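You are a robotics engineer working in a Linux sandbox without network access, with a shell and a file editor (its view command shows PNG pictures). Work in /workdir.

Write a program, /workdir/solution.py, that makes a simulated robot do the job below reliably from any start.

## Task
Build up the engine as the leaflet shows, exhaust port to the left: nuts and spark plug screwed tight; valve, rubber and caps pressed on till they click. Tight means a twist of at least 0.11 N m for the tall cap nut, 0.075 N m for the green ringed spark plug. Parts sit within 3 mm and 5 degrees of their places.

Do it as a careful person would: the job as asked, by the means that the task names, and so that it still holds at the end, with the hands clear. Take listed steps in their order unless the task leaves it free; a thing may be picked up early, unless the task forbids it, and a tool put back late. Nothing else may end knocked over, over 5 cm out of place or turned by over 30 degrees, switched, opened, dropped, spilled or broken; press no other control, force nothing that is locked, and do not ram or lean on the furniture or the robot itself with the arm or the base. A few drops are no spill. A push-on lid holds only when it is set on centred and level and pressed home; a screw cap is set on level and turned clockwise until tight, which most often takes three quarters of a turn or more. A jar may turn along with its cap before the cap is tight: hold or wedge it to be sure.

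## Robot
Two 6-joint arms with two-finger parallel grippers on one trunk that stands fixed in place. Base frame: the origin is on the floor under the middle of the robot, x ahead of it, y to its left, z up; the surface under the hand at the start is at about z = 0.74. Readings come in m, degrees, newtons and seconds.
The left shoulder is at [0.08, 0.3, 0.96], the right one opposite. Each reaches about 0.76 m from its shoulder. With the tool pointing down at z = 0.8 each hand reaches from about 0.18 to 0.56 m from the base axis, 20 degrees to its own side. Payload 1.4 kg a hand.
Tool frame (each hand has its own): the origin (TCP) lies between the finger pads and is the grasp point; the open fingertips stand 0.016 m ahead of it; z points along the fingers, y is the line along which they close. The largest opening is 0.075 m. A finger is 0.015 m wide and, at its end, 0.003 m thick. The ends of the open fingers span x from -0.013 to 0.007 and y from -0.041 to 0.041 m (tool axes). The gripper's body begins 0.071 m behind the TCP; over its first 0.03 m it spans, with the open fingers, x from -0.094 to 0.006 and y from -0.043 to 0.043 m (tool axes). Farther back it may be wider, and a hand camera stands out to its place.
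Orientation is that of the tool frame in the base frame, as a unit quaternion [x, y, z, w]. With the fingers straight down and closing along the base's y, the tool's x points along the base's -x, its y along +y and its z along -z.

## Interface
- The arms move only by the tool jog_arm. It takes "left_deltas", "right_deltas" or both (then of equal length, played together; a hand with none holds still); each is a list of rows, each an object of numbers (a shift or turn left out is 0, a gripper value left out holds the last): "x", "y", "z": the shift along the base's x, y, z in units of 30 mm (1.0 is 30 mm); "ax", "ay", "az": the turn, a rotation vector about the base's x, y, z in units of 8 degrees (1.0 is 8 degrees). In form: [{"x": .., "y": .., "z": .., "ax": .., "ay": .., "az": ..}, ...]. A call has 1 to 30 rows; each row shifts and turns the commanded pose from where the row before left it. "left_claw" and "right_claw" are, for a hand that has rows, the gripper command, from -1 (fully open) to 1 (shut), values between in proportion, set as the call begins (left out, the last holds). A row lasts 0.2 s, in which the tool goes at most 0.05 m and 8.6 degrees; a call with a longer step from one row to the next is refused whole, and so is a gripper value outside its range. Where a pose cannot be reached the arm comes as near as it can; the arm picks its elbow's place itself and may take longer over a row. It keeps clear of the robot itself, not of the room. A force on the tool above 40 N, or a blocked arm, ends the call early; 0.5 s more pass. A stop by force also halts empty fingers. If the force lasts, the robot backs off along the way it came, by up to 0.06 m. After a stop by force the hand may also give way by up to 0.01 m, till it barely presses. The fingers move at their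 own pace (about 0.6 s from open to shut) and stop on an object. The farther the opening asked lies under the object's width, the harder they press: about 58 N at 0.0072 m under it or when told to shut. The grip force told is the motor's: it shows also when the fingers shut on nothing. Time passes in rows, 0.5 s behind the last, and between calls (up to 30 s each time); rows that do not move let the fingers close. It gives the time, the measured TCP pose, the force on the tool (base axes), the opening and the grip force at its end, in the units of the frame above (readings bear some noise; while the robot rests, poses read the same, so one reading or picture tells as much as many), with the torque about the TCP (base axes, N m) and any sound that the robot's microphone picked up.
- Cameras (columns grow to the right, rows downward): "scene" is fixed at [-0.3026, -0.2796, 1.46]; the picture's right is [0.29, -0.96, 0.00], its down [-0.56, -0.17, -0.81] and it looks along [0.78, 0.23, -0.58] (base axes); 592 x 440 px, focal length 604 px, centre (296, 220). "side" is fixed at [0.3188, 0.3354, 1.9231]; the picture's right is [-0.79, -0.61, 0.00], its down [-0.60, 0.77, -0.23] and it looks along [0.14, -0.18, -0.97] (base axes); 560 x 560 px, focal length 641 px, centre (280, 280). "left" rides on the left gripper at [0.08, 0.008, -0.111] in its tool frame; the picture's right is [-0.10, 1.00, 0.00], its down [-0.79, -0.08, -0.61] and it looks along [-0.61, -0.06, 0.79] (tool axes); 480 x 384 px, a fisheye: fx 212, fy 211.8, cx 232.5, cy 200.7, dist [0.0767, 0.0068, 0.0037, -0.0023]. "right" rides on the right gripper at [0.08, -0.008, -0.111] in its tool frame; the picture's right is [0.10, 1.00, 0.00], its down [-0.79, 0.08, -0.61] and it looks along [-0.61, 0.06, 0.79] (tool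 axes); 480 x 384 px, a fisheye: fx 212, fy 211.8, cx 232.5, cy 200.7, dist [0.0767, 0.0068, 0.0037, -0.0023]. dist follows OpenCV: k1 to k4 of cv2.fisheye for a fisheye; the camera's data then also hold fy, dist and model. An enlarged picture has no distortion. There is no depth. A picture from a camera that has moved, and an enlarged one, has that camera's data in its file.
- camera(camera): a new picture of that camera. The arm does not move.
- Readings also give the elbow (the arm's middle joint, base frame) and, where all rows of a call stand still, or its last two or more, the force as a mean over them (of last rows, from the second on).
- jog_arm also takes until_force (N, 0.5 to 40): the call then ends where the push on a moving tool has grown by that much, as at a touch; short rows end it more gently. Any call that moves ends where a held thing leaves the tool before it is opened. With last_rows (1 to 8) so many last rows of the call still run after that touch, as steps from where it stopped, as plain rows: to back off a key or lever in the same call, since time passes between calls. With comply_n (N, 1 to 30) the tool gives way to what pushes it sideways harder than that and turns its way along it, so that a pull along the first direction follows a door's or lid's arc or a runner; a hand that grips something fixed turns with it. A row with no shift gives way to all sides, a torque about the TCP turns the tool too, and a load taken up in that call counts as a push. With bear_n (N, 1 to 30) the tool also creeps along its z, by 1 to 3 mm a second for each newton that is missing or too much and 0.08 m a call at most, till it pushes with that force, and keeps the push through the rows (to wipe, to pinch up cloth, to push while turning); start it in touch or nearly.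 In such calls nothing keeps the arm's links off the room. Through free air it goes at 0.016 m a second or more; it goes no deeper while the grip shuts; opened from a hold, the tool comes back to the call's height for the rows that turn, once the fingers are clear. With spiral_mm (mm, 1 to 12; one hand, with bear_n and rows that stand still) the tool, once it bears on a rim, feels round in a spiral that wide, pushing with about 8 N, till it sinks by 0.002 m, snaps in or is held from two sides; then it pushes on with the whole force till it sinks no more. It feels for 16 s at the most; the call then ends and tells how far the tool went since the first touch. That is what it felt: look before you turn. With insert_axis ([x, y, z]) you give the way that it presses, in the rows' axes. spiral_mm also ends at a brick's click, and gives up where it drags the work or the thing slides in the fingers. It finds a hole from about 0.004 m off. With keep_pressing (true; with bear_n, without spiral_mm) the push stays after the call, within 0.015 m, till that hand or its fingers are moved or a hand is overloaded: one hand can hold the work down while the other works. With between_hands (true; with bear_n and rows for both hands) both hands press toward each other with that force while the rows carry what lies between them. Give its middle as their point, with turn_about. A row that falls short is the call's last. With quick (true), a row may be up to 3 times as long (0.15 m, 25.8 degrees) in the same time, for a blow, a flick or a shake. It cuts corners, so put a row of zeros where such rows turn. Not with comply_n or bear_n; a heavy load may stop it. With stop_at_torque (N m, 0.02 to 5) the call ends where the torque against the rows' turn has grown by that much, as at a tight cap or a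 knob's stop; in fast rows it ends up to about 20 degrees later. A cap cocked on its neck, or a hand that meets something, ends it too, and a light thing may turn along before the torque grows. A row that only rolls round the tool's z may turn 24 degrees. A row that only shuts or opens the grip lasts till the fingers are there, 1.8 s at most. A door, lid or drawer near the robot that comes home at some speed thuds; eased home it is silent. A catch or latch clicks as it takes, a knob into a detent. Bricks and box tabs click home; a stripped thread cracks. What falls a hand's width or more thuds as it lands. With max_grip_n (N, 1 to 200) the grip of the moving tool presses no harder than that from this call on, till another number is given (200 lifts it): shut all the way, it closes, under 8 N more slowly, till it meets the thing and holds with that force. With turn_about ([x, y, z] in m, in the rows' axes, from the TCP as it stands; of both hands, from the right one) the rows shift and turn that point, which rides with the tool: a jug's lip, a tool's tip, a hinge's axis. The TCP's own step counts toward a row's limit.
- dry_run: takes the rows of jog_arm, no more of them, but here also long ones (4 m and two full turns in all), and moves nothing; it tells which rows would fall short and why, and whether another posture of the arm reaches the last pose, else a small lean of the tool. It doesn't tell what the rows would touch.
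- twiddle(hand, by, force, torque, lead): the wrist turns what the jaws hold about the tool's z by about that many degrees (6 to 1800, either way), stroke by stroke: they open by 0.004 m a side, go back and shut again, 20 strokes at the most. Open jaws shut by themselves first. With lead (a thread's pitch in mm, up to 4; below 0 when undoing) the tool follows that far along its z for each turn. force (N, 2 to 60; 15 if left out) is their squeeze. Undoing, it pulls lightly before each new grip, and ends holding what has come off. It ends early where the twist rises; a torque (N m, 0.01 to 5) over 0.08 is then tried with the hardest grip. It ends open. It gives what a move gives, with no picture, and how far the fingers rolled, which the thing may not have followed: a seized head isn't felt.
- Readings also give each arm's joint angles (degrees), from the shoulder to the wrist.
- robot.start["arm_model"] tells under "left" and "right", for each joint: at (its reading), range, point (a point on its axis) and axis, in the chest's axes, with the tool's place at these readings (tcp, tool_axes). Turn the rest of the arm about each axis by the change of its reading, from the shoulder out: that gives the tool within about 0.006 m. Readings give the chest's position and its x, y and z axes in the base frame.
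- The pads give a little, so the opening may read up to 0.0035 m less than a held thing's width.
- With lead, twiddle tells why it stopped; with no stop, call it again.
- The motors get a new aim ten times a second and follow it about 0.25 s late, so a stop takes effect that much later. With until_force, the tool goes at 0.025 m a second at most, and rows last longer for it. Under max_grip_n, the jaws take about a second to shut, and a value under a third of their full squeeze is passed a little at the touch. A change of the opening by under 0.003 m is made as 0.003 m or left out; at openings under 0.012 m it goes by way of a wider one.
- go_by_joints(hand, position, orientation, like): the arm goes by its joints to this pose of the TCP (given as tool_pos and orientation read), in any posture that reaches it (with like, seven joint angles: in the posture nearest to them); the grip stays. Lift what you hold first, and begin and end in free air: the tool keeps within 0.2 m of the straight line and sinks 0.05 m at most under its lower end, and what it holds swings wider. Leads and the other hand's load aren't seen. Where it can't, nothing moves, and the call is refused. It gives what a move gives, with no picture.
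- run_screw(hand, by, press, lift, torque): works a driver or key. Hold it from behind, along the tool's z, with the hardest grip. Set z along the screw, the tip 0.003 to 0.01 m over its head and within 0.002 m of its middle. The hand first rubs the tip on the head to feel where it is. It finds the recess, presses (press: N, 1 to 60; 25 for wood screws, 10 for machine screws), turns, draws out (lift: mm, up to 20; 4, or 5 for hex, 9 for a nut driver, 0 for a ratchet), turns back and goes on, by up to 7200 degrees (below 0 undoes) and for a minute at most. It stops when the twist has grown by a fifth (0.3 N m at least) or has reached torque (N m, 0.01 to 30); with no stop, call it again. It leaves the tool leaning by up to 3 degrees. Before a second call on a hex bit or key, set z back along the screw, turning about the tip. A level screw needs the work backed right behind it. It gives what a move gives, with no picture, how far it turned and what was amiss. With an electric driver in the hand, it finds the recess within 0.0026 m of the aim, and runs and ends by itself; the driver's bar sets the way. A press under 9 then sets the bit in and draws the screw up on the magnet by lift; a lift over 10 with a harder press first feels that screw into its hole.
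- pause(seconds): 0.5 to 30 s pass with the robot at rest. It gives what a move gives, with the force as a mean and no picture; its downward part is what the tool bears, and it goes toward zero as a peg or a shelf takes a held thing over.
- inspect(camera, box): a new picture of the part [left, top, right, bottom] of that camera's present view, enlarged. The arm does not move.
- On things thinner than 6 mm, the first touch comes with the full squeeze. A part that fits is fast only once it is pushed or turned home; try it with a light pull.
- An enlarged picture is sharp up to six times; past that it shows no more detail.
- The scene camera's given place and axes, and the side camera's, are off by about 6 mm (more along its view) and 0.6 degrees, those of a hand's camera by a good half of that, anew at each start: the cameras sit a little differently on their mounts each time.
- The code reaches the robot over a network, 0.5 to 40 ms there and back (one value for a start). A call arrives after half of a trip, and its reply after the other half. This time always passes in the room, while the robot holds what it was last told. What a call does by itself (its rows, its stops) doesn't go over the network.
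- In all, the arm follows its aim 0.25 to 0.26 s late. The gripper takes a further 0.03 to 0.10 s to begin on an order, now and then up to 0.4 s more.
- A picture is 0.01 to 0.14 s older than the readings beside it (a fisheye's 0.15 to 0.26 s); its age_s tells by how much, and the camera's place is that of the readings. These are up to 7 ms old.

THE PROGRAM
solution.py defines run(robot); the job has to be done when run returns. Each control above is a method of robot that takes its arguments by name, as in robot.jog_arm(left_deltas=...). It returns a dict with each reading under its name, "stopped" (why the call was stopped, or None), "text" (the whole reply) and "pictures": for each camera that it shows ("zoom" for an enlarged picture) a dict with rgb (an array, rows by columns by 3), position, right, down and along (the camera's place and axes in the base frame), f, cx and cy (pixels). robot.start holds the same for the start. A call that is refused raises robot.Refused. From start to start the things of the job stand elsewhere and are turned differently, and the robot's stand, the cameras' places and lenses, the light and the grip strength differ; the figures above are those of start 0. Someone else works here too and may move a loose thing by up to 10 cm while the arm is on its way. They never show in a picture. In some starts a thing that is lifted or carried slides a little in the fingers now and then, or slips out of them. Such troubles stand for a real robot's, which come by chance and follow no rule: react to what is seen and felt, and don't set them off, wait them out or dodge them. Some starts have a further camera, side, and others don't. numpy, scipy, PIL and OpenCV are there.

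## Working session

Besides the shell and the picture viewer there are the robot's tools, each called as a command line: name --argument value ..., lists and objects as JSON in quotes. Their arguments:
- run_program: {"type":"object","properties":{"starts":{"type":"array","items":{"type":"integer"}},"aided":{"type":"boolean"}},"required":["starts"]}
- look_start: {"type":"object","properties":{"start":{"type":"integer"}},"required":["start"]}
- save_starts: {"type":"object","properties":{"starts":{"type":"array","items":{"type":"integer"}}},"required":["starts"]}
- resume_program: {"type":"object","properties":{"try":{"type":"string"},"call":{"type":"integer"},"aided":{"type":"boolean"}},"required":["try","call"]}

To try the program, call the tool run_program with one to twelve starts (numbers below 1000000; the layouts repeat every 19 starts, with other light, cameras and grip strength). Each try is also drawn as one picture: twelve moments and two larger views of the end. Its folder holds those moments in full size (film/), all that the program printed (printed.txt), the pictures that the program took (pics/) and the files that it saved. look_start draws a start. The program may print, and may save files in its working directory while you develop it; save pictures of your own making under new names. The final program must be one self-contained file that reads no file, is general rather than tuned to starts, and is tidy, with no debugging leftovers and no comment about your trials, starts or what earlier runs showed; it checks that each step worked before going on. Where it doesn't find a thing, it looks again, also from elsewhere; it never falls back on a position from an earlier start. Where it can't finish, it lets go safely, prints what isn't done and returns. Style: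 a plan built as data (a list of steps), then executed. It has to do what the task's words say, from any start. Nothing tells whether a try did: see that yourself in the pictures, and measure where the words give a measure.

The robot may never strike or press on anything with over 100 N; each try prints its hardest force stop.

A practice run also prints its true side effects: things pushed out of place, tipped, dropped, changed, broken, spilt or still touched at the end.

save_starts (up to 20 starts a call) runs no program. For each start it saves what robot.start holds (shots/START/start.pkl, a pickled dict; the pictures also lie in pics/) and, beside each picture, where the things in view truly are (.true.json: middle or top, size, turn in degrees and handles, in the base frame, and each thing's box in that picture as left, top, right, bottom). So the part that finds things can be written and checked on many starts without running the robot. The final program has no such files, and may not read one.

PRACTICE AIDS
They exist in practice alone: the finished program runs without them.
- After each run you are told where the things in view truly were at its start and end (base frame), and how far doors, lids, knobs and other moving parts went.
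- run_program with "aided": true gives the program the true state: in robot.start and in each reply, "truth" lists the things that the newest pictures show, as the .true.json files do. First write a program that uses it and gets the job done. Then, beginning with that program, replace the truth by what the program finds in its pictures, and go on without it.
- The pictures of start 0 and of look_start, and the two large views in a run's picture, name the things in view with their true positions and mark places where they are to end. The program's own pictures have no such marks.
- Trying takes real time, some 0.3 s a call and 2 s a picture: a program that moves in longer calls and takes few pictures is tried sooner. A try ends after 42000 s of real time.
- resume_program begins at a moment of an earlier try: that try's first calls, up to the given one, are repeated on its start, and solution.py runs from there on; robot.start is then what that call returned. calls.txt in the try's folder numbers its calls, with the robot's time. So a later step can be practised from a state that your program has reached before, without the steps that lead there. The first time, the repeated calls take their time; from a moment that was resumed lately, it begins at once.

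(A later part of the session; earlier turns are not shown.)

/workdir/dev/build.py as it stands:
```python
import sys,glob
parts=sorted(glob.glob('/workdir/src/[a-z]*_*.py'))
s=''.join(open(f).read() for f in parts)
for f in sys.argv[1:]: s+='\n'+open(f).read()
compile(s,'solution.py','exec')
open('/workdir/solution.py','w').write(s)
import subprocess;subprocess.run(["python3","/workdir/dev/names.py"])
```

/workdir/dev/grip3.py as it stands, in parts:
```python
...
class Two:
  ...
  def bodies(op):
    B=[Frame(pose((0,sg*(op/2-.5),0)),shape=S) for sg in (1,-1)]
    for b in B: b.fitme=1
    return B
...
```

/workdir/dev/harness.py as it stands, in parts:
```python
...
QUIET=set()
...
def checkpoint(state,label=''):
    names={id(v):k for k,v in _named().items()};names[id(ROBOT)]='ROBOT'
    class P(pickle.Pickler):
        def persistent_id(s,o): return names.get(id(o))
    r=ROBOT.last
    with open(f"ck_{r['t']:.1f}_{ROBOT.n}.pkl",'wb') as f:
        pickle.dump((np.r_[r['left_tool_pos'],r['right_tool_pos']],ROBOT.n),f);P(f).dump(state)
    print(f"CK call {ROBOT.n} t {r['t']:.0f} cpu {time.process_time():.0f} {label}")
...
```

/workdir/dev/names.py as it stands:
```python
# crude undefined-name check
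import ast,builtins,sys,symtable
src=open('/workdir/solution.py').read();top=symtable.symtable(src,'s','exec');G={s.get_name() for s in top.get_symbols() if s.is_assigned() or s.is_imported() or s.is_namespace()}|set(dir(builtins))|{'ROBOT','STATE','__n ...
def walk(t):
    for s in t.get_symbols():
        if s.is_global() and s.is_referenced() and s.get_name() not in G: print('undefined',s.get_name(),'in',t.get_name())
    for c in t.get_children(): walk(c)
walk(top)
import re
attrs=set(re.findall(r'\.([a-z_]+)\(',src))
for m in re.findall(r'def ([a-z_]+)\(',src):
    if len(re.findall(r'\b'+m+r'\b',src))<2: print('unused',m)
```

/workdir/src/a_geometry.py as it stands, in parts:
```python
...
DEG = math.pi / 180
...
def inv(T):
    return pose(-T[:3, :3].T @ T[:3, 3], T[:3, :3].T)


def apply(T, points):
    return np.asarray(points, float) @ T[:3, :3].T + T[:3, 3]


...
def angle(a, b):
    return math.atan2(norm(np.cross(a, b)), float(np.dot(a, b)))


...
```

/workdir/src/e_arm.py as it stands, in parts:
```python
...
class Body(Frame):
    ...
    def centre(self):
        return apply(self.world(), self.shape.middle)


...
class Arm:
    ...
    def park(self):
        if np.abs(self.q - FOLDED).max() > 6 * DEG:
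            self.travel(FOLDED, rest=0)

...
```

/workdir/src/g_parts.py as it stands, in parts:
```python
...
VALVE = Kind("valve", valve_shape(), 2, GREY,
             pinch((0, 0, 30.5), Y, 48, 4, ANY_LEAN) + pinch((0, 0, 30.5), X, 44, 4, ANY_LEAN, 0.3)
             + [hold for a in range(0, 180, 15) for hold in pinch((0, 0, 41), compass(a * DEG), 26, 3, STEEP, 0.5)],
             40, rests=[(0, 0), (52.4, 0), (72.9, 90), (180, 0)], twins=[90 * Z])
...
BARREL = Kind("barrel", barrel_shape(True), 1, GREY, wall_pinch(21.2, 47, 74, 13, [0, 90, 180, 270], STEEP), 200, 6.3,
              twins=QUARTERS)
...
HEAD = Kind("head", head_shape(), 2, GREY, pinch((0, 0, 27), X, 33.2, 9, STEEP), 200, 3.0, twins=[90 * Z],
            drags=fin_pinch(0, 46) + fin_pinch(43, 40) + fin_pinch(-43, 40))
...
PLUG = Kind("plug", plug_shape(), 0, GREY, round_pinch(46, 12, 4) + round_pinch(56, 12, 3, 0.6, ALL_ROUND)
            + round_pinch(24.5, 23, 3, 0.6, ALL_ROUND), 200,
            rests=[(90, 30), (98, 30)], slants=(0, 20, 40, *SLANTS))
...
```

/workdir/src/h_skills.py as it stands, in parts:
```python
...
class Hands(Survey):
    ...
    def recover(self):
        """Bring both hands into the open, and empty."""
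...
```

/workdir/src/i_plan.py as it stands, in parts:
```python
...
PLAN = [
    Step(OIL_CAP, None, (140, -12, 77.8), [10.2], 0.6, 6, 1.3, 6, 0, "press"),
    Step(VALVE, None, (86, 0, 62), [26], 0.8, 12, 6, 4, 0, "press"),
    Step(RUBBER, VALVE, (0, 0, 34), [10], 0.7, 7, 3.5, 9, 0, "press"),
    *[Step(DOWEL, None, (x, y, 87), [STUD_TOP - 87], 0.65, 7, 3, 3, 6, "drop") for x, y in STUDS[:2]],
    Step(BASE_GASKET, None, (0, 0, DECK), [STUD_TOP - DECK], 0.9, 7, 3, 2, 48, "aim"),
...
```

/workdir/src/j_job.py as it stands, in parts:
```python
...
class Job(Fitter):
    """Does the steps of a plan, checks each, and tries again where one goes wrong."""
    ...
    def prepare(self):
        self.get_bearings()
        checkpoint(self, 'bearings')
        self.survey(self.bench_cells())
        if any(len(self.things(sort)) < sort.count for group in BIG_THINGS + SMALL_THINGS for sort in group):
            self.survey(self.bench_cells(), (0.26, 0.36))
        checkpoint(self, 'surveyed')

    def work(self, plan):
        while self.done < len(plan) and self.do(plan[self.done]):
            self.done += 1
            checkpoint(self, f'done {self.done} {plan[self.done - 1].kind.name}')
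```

```bash
cd /workdir/runs; cut -c1-210 068_start7/log.txt | grep -v "   step" | awk 'NR<=75'; cat /tmp/t74.out
```

```text
resumed /workdir/runs/066_start7/ck_1131.8_1034.pkl 1131.8 [-0.1 -0.1  0.3  0.   0.1  0. ]
1035 lock right [0.85] [-2.3   2.51  0.86 -0.2  -0.79 -0.06]
1036 locate nut [0.91 0.56 0.91 0.68 0.45 0.68 0.5  0.37 0.57 0.9  0.5  0.9 ] [-0.59  0.04  0.49 -0.6  -0.45 50.83]
1036 stroke right 13 30.00
1040 lock right [0.93] [-0.15 -0.35  0.1  -0.08 -0.13  0.05]
1041 gauge 0.90 [ 0.11 -0.04  5.99] tilt 0.22 phase 36.66
1042 settle [ 0.25  1.75  0.64  0.05  0.06 -0.04]
1043   twist 0.13 24.00 [-4.17 -2.94 -9.11 -1.16  1.66  0.46]
1044   twist 0.10 24.00 [-5.1  -2.42 -8.85 -0.86  1.85  0.41]
1046 settle [ 1.31  0.23 -1.21 -0.02  0.08 -0.02]
1047   twist 0.14 13.60 [-0.34  0.31  0.1  -0.24  0.11  0.44]
1048   twist 0.14 13.60 [-0.52  0.54 -0.26 -0.09  0.1   0.56]
1050 settle [-0.08  0.55 -1.73 -0.01  0.14  0.01]
1051   twist 0.11 12.00 [-0.61 -0.    0.8  -0.3   0.03  0.81]
1052   twist 0.12 12.00 [-0.65  0.67  0.76 -0.09 -0.19  0.68]
1054 settle [ 1.01  0.32 -2.03 -0.01  0.07 -0.01]
1055   twist 0.13 14.00 [-0.3   0.43  1.18 -0.2  -0.26  0.53]
1056   twist 0.12 13.80 [-0.4   0.56  1.08 -0.15  0.03  0.55]
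1058 settle [ 1.12  0.63 -1.41 -0.01  0.06 -0.01]
1059   twist 0.10 12.00 [-0.21  0.12  0.6  -0.36  0.06  0.49]
1060   twist 0.12 12.00 [-0.5   0.65  0.54 -0.16  0.08  0.57]
1062 settle [ 0.72  0.24 -1.37 -0.02  0.08 -0.02]
1063   twist 0.12 13.80 [-0.22  0.5   0.83 -0.33 -0.28  0.62]
1064   twist 0.12 13.80 [-0.    0.45  0.84 -0.04 -0.18  0.72]
1066 lock right [0.94] [-0.54 -0.26  0.2   0.01  0.01 -0.26]
1067 gauge 0.87 [ 0.33 -0.01  4.65] tilt 0.21 phase 18.38
1068 settle [ 1.34  1.57 -0.88 -0.01  0.09  0.08]
1069   twist 0.11 12.00 [-0.8   0.24  0.83 -0.43 -0.01  0.52]
1070   twist 0.14 12.00 [-0.82  0.66  0.51 -0.17 -0.03  0.68]
1072 settle [ 1.08  0.44 -0.88  0.07  0.    0.07]
1073   twist 0.12 13.80 [-0.27  0.31 -0.4  -0.36  0.03  0.73]
1074   twist 0.12 13.80 [-0.23  0.34 -0.4   0.01  0.3   0.55]
1076 settle [ 0.72  1.09 -1.68  0.05  0.11  0.07]
1077   twist 0.16 12.00 [-0.24  0.19  0.52 -0.3  -0.14  0.39]
1078   twist 0.10 12.00 [-0.5   0.43  0.26  0.   -0.06  0.75]
1080 settle [ 0.73  0.53 -1.86 -0.04  0.09  0.12]
1081   twist 0.12 13.80 [-0.11  0.3   0.87 -0.23 -0.22  0.51]
1082   twist 0.13 13.80 [-0.3   0.33  0.52 -0.1  -0.23  0.72]
1084 settle [ 1.26  0.43 -1.23 -0.02  0.09  0.16]
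1085   twist 0.10 12.00 [-0.04  0.5   0.15 -0.36 -0.29  0.61]
1086   twist 0.14 12.00 [-0.08  0.33  0.16 -0.21 -0.12  0.61]
1088 lock right [0.93] [ 0.01  0.11  0.02 -0.02  0.05 -0.07]
1089 gauge 0.84 [ 0.32 -0.11  3.27] tilt 0.36 phase 47.75
1090 settle [ 0.71  0.93 -1.06 -0.02  0.06  0.13]
1091   twist 0.12 14.00 [-0.28  0.36 -0.02 -0.31  0.29  0.65]
1092   twist 0.16 14.00 [-0.49  0.49 -0.12  0.11  0.13  0.57]
1094 settle [ 1.13  1.12 -1.24  0.05  0.1   0.19]
1095   twist 0.13 12.00 [-0.79 -0.02 -0.11 -0.43  0.04  0.49]
1096   twist 0.12 12.00 [-0.7   0.61 -0.06 -0.07  0.09  0.58]
1098 settle [ 1.43  0.72 -1.29  0.01  0.06  0.14]
1099   twist 0.14 13.80 [ 0.1   0.08  1.07 -0.06 -0.03  0.73]
1100   twist 0.15 13.80 [-0.22  0.41  0.77  0.06 -0.27  0.64]
1102 settle [ 0.69  1.43 -1.35  0.05  0.09  0.11]
1103   twist 0.16 12.00 [-0.54  0.26  0.35 -0.26 -0.05  0.64]
1104   twist 0.14 12.00 [-0.79  0.51  0.37  0.02  0.1   0.78]
1106 settle [-0.29  0.11 -1.66 -0.    0.1   0.14]
1107   twist 0.12 13.80 [ 0.71  0.47  0.6   0.   -0.15  0.75]
1108   twist 0.13 13.80 [ 0.5   0.41  0.47 -0.15 -0.25  0.59]
1110 lock right [0.94] [ 0.31  0.14 -0.04  0.09 -0.05  0.12]
1111 gauge 0.85 [0.58 0.14 2.14] tilt 0.13 phase 19.34
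1112 settle [ 1.81  0.7  -0.6   0.   -0.    0.09]
1113   twist 0.12 12.00 [-0.9   0.18 -0.21 -0.5  -0.09  0.72]
1114   twist 0.15 12.00 [-0.9   0.39 -0.27  0.03 -0.02  0.68]
1116 settle [ 0.92  0.57 -1.8  -0.04  0.09  0.04]
1117   twist 0.15 14.00 [-0.2  -0.03  0.61 -0.4  -0.27  0.66]
1118   twist 0.17 13.80 [-0.51  0.32  0.5  -0.22 -0.16  0.44]
1120 settle [ 1.1   0.28 -1.56 -0.02  0.1   0.02]
1121   twist 0.14 12.00 [-0.39  0.29  0.44 -0.45 -0.24  0.39]
1122   twist 0.11 12.00 [-0.25  0.51  0.23 -0.15  0.03  0.55]
1124 settle [ 0.88  0.68 -1.56  0.03  0.11  0.1 ]
1125   twist 0.13 14.00 [-0.5   0.19  0.47 -0.5  -0.1   0.7 ]
1126   twist 0.13 14.00 [-0.6   0.59  0.4  -0.08  0.11  0.77]
1128 settle [ 1.29  0.26 -1.07  0.02  0.07  0.08]
1129   twist 0.10 12.00 [-0.09  0.17  0.54 -0.34 -0.14  0.8 ]
1130   twist 0.09 12.00 [-0.29  0.29  0.21 -0.08 -0.19  0.63]
0 36s 
1 15s nut(89, -59, 12) inf>inf
2 27s plug cap(124, 168, 10) inf>inf
3 31s 
4 31s 
5 29s 
6 36s 
7 25s 
8 29s nut(57, -90, 6) inf>inf
9 29s 
10 36s 
11 30s 
12 13s nut(-4, -88, 6) 3.0>inf aside=True
13 25s 
14 30s nut(-74, 49, 13) inf>inf
15 30s 
16 20s nut(-84, -94, 6) inf>inf; nut(26, -95, 6) inf>inf
17 32s 
18 16s nut(-1, 103, 6) inf>inf
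```

```bash
cd /workdir/runs; cut -c1-230 068_start7/log.txt | grep -v "   step" | awk 'NR>75' | awk '/twist/{printf "%s/%s ",$3,$4;next} /settle/{next} {print ""; printf "%s",$0}' | cut -c1-330; cat /tmp/t62.out
```

```text
1132 lock right [0.94] [-0.13  0.06 -0.17  0.02 -0.01 -0.04]
1133 gauge 0.81 [ 0.45 -0.13  0.97] tilt 0.12 phase 47.520.14/14.00 0.11/14.00 0.14/12.00 0.11/12.00 0.17/14.00 0.18/12.00 0.36/12.40 0.16/13.80 0.19/12.40 0.21/13.60 
1154 lock right [0.94] [-0.06 -0.02  0.19 -0.02  0.    0.09]
1155 gauge 0.92 [ 0.51 -0.11  0.44] tilt 0.31 phase 14.100.16/12.40 0.22/13.80 0.12/12.40 0.20/13.60 0.13/12.40 0.24/13.60 0.08/12.40 0.23/13.80 0.10/12.40 0.25/13.60 
1176 lock right [0.93] [-0.39  0.15 -0.08 -0.12 -0.06  0.12]
1177 gauge 0.92 [-0.07 -0.05  0.2 ] tilt 0.47 phase 13.13
CK call 1178 t 1452 cpu 4 secured
1188 look at nut [(array([-1.37, -0.77,  0.02,  0.  , -0.24, -0.35]), 1.08)]
1188 plan nut 2.76 [('left', 'hold 26 lean 60', 'skew 0', 29, [-0.03, -0.03, 0.18], 1.0)]
1192 level [-0.55 -1.97  0.24  0.01  0.02 -0.11]
1193 examine nut 0.91 [ 0.13 -0.06  0.57 -1.27  0.41 -0.22]
1195 examine nut 0.95 [-0.25  0.65  0.12  1.34 -0.28  0.28]
1197 examine nut 0.84 [ 0.   -1.24  0.51 -0.11 -0.23 -0.33]
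1201 grip 14.20 of 15.00 31.90 [ 0.66  0.02  0.44 -0.06  0.39  0.49]
1203 load nut 0.89 188 [-0.11 -0.3  -0.47  1.05  0.59 -0.33] opening 14.20
1206 load nut 0.95 188 [ 0.04  0.04 -0.13 -0.02  0.13 -0.06] opening 14.20
1208 watched True
1209 lock left [0.88] [ 0.93  0.13 -0.56  0.2  -0.09  0.08]
1210 lock right [0.9] [-1.3   0.79 -0.53  0.11  0.15 -0.07]
1211 load nut 0.95 189 [-0.   -0.02  0.07  0.   -0.02  0.03] opening 14.20
1213 triangulate [0.98 0.97 0.97 0.97 0.97 0.97] [ 0.31 -0.48  0.02 -0.23 -0.11  0.38]
1217 lock left [0.88] [-0.44  0.47 -0.67  0.06  0.11 -0.03]
1217 line up [  0.97   0.97 184.   124.  ] marks [0.71 0.75 0.89] [-0.11  0.26  0.15] [-0.12 -0.14 -0.  ] part [-0.28 -0.05  0.49 -0.04 -0.5  -0.11]
1217 off [1.41 0.22] height 7.27 [ 0.17 -0.84 -0.01]
1221 lock left [0.88] [ 0.49 -0.52  0.15 -0.19 -0.14 -0.06]
1221 line up [  0.97   0.98 184.   121.  ] marks [0.69 0.75 0.88] [-0.05 -0.09  0.06] [-0.22 -0.26  0.03] part [ 0.31  0.06 -0.55 -0.17  0.24 -0.05]
1221 off [ 0.48 -0.17] height 7.40 [-0.41 -0.17 -0.01]
1222   sink 13.40 short 1.87
1225 lock left [0.88] [-0.08  0.42  0.87  0.01 -0.1   0.1 ]
1225 line up [  0.91   0.92 183.   111.  ] marks [0.71 0.72 0.88] [ 0.22 -0.45 -0.17] [-0.02 -0.5  -0.03] part [ 0.05  0.04 -0.06 -0.06 -0.07  0.11]
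1225 lowered [-0.31  0.07 -2.64  0.58  0.2   0.  ]
1226   sink 3.00 short 2.94
1227   sink 3.00 short 1.66
1228 start 45.00 [0.08 0.16 6.49 0.7  0.23 0.87]
CK call 1232 t 1520 cpu 12 placed nut
1233 lock left [0.92] [ 0.38  1.36  0.88 -0.14 -0.06 -0.03]
1234 locate nut [0.87 0.87 0.61 0.67 0.55 0.44 0.5  0.55 0.34 0.67 0.67 0.5 ] [-0.02  0.47  0.31  0.03 -0.06  0.61]
1234 stroke right 13 42.00
1240 lock right [0.84] [-1.47 -0.58 -0.73  0.15 -0.18  0.07]
1241 gauge 0.92 [ 0.13 -0.02  5.61] tilt 0.05 phase 45.770.10/23.60 0.15/23.60 0.17/12.20 0.13/12.20 0.16/14.00 0.14/14.00 0.16/12.00 0.16/12.00 0.16/14.00 0.12/13.80 0.11/12.00 0.10/12.00 
1268 lock right [0.87] [ 0.03 -0.37  0.22  0.06  0.09 -0.24]
1269 gauge 0.86 [ 0.31 -0.04  3.96] tilt 0.39 phase 2.400.16/14.40 0.15/14.40 0.16/12.40 0.15/12.40 0.12/13.80 0.17/13.80 0.12/12.40 0.14/12.40 0.13/13.80 0.11/13.60 
1295 lock right [0.86] [ 0.22  0.11  0.15 -0.05 -0.01  0.11]
1296 gauge 0.91 [0.58 0.04 3.13] tilt 0.17 phase 38.110.15/12.40 0.16/12.40 0.16/13.60 0.10/13.20 0.14/14.00 0.16/13.80 0.16/12.40 0.14/12.40 0.17/14.00 0.13/14.00 
1321 lock right [0.86] [ 0.33 -0.07  0.49  0.08 -0.08 -0.05]
1322 gauge 0.92 [0.57 0.   2.13] tilt 0.22 phase 34.860.14/12.00 0.17/12.00 0.13/12.40 0.12/12.40 0.16/14.00 0.12/14.00 0.13/12.60 0.16/12.60 0.16/14.00 0.13/14.00 
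1346 lock right [0.85] [-0.37  0.17 -0.25 -0.01  0.09  0.03]
1347 gauge 0.95 [ 0.43 -0.22  1.03] tilt 0.22 phase 34.870.13/12.00 0.15/12.00 0.15/14.00 0.17/14.00 0.16/12.00 0.14/12.00 0.15/14.00 0.12/12.80 0.28/12.20 0.25/13.20 
1371 lock right [0.89] [ 0.53 -2.21  0.11 -0.04 -0.02 -0.21]
1372 gauge 0.98 [ 0.1  -0.03  0.33] tilt 0.32 phase 22.840.11/0.00 
nut: the fingers have missed it in a stroke
CK call 1376 t 1818 cpu 15 trouble
1380 lock left [0.81] [-1.71 -2.29 -0.58 -0.03 -0.28  0.27]
1381 locate nut [0.63 0.6  0.28 0.7  0.69 0.53 0.86 0.9  0.62 0.47 0.45 0.22] [-0.25 -0.34 -6.18 -0.21  0.13  9.11]
1381 stroke right 13 42.00
1385 lock right [0.84] [-1.45  1.1  -0.62 -0.09  0.04  0.37]
1386 gauge 0.85 [-0.15 -0.07 -0.34] tilt 0.20 phase 24.510.15/23.80 0.11/23.80 0.17/13.60 0.32/12.80 0.16/13.60 0.30/12.60 0.16/13.60 0.31/12.60 
1407 lock right [0.88] [ 1.54 -1.36  0.17  0.16  0.08 -0.46]
1408 gauge 0.88 [-0.38 -0.   -0.29] tilt 0.34 phase 12.56
CK call 1409 t 1876 cpu 17 done 15 nut
END 15
0 24s head:/inf[r0.74 x0.80 e(-424, -3, 16) t0]
1 41s nut:rr/9~15 nut:absent
2 21s nut:rr/9~15 plug cap:rl/7~15
3 21s barrel:lrr/7~0 head:/inf[r0.74 x0.80 e(-422, 5, 16) t0]
4 19s head:/inf[r0.70 x0.75 e(-322, -7, 16) t0] nut:absent
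5 21s head:/inf[r0.72 x0.76 e(-314, 8, 16) t0] plug cap:absent
6 26s oil cap:r/4~15 dowel:/inf[r0.67 x0.67 e(-238, 8, 7) t1] head:/inf[r0.74 x0.76 e(-326, 43, 16) t0]
7 13s oil cap:absent valve:absent rubber:absent dowel:rr/10~30 barrel:lrr/7~0 head:/inf[r0.67 x0.72 e(-322, -15, 16) t0] nut:absent plug:absent plug cap:absent
8 30s nut:rr/8~21 stroke90.0
9 23s dowel:l/4~15 stroke90.0
10 35s 
11 20s head:/inf[r0.74 x0.80 e(-422, 13, 16) t0]
12 43s nut:ll/11~34
13 38s 
14 31s head:/inf[r0.73 x0.77 e(-352, 31, 16) t0] nut:/inf[r0.56 x0.58 e(-74, 49, 13) t91]
15 27s base gasket:l/14~0 head gasket:l/13~0 head:/inf[r0.68 x0.72 e(-372, 2, 16) t0]
16 42s dowel:absent head gasket:lr/8~0 nut:rr/10~21 nut:/inf[r0.36 x0.32 e(26, -95, 6) t90]
17 32s oil cap:lll/14~0 head:/inf[r0.72 x0.78 e(-407, -13, 16) t0]
18 18s barrel:rr/6~15 washer:absent washer:absent nut:/inf[r0.61 x0.60 e(-1, 103, 6) t90] nut:absent
```

```bash
cd /workdir/dev; cat dig.py; python3 dig.py 066 | cut -c1-420
```

```text
import sys,glob,re
for d in sorted(glob.glob(f'/workdir/runs/{sys.argv[1]}_*'),key=lambda d:int(d.split('start')[1])):
    out=[];last=0;prev=None
    for l in open(d+'/log.txt'):
        m=re.match(r'CK call (\d+) t \d+ cpu \d+ (.*)',l)
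        if m:
            n=int(m[1])
            if m[2].startswith(('done','surveyed')): out.append(f"{m[2].split()[1] if m[2][0]=='d' else 'S'}:{n-last}");last=n
            elif m[2] in('trouble','crash'): out.append(f'@{n}')
        elif re.match(r'[a-z ]+: |<run_path>|\w+Error',l):
            s=re.sub(r'the (oil cap|valve|rubber|dowel|base gasket|barrel|head gasket|head|washer|nut|plug cap|plug)\b','it',l.strip())[:75]
            out.append('["]' if s==prev else f'[{s}]');prev=s
        elif l.startswith('FAILED'): out.append('FAIL');last=n
    print(d.split('start')[1]+':',' '.join(out))
0: S:105 1:52 2:48 3:49 4:69 5:44 6:128 7:133 8:52 9:95 10:52 11:52 [washer: it does not go on] @979 [washer: the fingers have missed it] @1012 12:225 13:68 14:167 [nut: the left arm cannot reach] @1389 [nut: the right arm was stopped: stopped in row 10 (right hand): the force o] @1486 [nut: the right arm was stopped: out of reach] @1628 FAIL [nut: the right arm was stopped: stopped in row 19 (right hand): the held t
1: S:124 1:87 2:89 3:60 4:110 [dowel: it is not at its seat] @604 [dowel: no dowel is to be found] @712 ["] @827 FAIL 6:119 [barrel: it does not go on] @1432 ["] @1744 ["] @2082 FAIL
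2: S:162 1:115 2:162 3:60 4:67 [dowel: it is not at its seat] @669 [dowel: no dowel is to be found] @797 ["] @942 FAIL 6:89 [barrel: it does not go on] @1408 [barrel: the right arm was stopped: stopped in row 4 (right hand): the held ] @1452 [barrel: it does not go on] @1709 FAIL
3: S:96 1:64 2:55 3:63 4:61 [dowel: it is not at its seat] @489 [dowel: no dowel is to be found] @636 ["] @760 FAIL [base gasket: it is not at its seat] @825 [base gasket: no base gasket is to be found] @954 ["] @1070 FAIL [barrel: it does not go on] @1577 ["] @2057 ["] @2436 FAIL
5: S:102 1:65 2:61 3:67 4:53 5:77 [base gasket: it does not go home] @566 6:158 [barrel: it does not go on] @951 [barrel: the left arm finds no free way] @956 ["] @957 FAIL [try: script(ROBOT,STATE)] [<run_path>.Trouble: the left arm finds no free way] @958
7: S:93 [oil cap: no hand can get at it] @100 ["] @106 ["] @112 FAIL 2:77 3:57 4:64 5:45 6:67 7:167 8:51 9:90 10:43 11:51 12:59 13:67 14:157 [nut: the right arm was stopped: stopped in row 10 (right hand): the force o] @1322 [nut: the right arm was stopped: stopped in row 6 (right hand): the held thi] @1390 15:323 [nut: the right arm was stopped: stopped in row 7 (right hand): the held thi] @1565 16:155 ["] @1711 ["]
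8: S:130 [oil cap: the right arm was stopped: stopped in row 3 (right hand): the held] @149 1:110 2:52 3:51 4:56 5:44 6:75 7:145 8:131 9:52 [washer: the left arm cannot reach] @1024 10:325 11:127 12:118 13:179 14:176 [nut: it is not tight] @2037 ["] @2176 [nut: it is not to be seen on its thread] @2212 FAIL [nut: it is not tight] @2494 ["] @2632 [nut: it is not to be seen on its thread] @2654 FAIL [nut: no hand can g
9: S:122 1:58 [valve: the right arm was stopped: stopped in row 8 (right hand): the held t] @200 2:95 3:56 4:58 5:50 6:69 [barrel: the left arm was stopped: stopped in row 9 (left hand): the held th] @533 [barrel: it does not go on] @891 [barrel: the right arm was stopped: stopped in row 3 (right hand): the held ] @893 FAIL
10: S:126 1:78 2:74 3:82 4:99 5:45 6:98 7:87 8:61 9:112 10:53 11:50 [washer: it does not go on] @1218 12:318 13:75 [nut: the left arm was stopped: stopped in row 6 (left hand): the force on t] @1416 [nut: it is not to be seen on its thread] @1422 ["] @1426 FAIL [nut: it is not tight] @1690 [nut: the left arm did not get through] @1692 ["] @1694 FAIL [nut: it does not go on] @2005 16:679 [nut: the right arm was stoppe
12: S:122 1:59 2:96 3:56 4:68 5:52 6:71 7:213 8:64 9:86 10:86 [washer: it is not where it was] @990 ["] @1006 ["] @1022 FAIL ["] @1036 ["] @1049 [washer: the right arm was stopped: out of reach] @1065 FAIL 13:77 [nut: the left arm cannot reach] @1190 [nut: it is not tight] @1328 ["] @1466 FAIL [nut: the left arm cannot reach] @1630 [nut: it is not tight] @1768 ["] @1906 FAIL [try: script(ROBOT,STATE)] [<run_path>.Tro
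13: S:117 1:124 2:60 3:61 4:53 5:54 6:73 [barrel: it is not where it was] @560 7:162 8:88 9:55 [washer: it does not go on] @1011 ["] @1181 [washer: the fingers have missed it] @1214 FAIL 11:212 [washer: it does not go on] @1630 [washer: it has slipped out of the fingers] @1684 12:348 13:57 14:230 15:176 [nut: the right arm was stopped: stopped in row 6 (right hand): the held thi] @2342 [nut: it is not tight] @2395 16
16: S:132 1:129 [valve: the fingers have missed it] @284 2:150 3:62 4:66 [dowel: it does not go on] @723 5:326 6:87 7:141 [head gasket: the left arm was stopped: stopped in row 6 (left hand): the he] @1113 8:138 9:60 [washer: it does not go on] @1460 [washer: it has shifted in the fingers] @1497 [washer: the right arm was stopped: stopped in row 4 (right hand): the held ] @1503 FAIL 11:62 12:60 13:84 14:169 [nut: it 
```

```bash
cd /workdir/dev; cat > main.py <<'EOF'
def upgrade(e):
    pass
def script(robot,e):
    global STATE
    QUIET.update(['cand','found','mount'])
    if e is None:
        e=STATE=Job(robot);e.prepare()
        print('found',[(b.name,(apply(inv(e.engine.T),b.centre())*1000).round().tolist(),round(angle(b.T[:3,2],Z)/DEG),round(float(b.merit),2)) for b in e.room.bodies[1:]])
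    failed=[];crashes=0
    while e.done<min(len(PLAN),LAST):
        try: e.work(PLAN[:LAST])
        except Exception:
            traceback.print_exc(file=sys.stdout);crashes+=1;checkpoint(e,'crash')
            if crashes<3: continue
        if e.done<min(len(PLAN),LAST):
            kind=PLAN[e.done].kind;failed.append((e.done,kind.name));print('FAILED',failed)
            if kind in (BARREL,HEAD,PLUG) or len(failed)>2: break
            e.done+=1+(kind is VALVE)
    e.recover()
    for a in e.arms: a.park()
    print('END',e.done,failed)
LAST=99
ATTEMPTS=3
EOF
python3 build.py harness.py main.py; cd ..; rm -rf bak/src_ctx10; cp -r src bak/src_ctx10
```

```text
undefined SNAP in restore
unused __getattr__
unused pack
```

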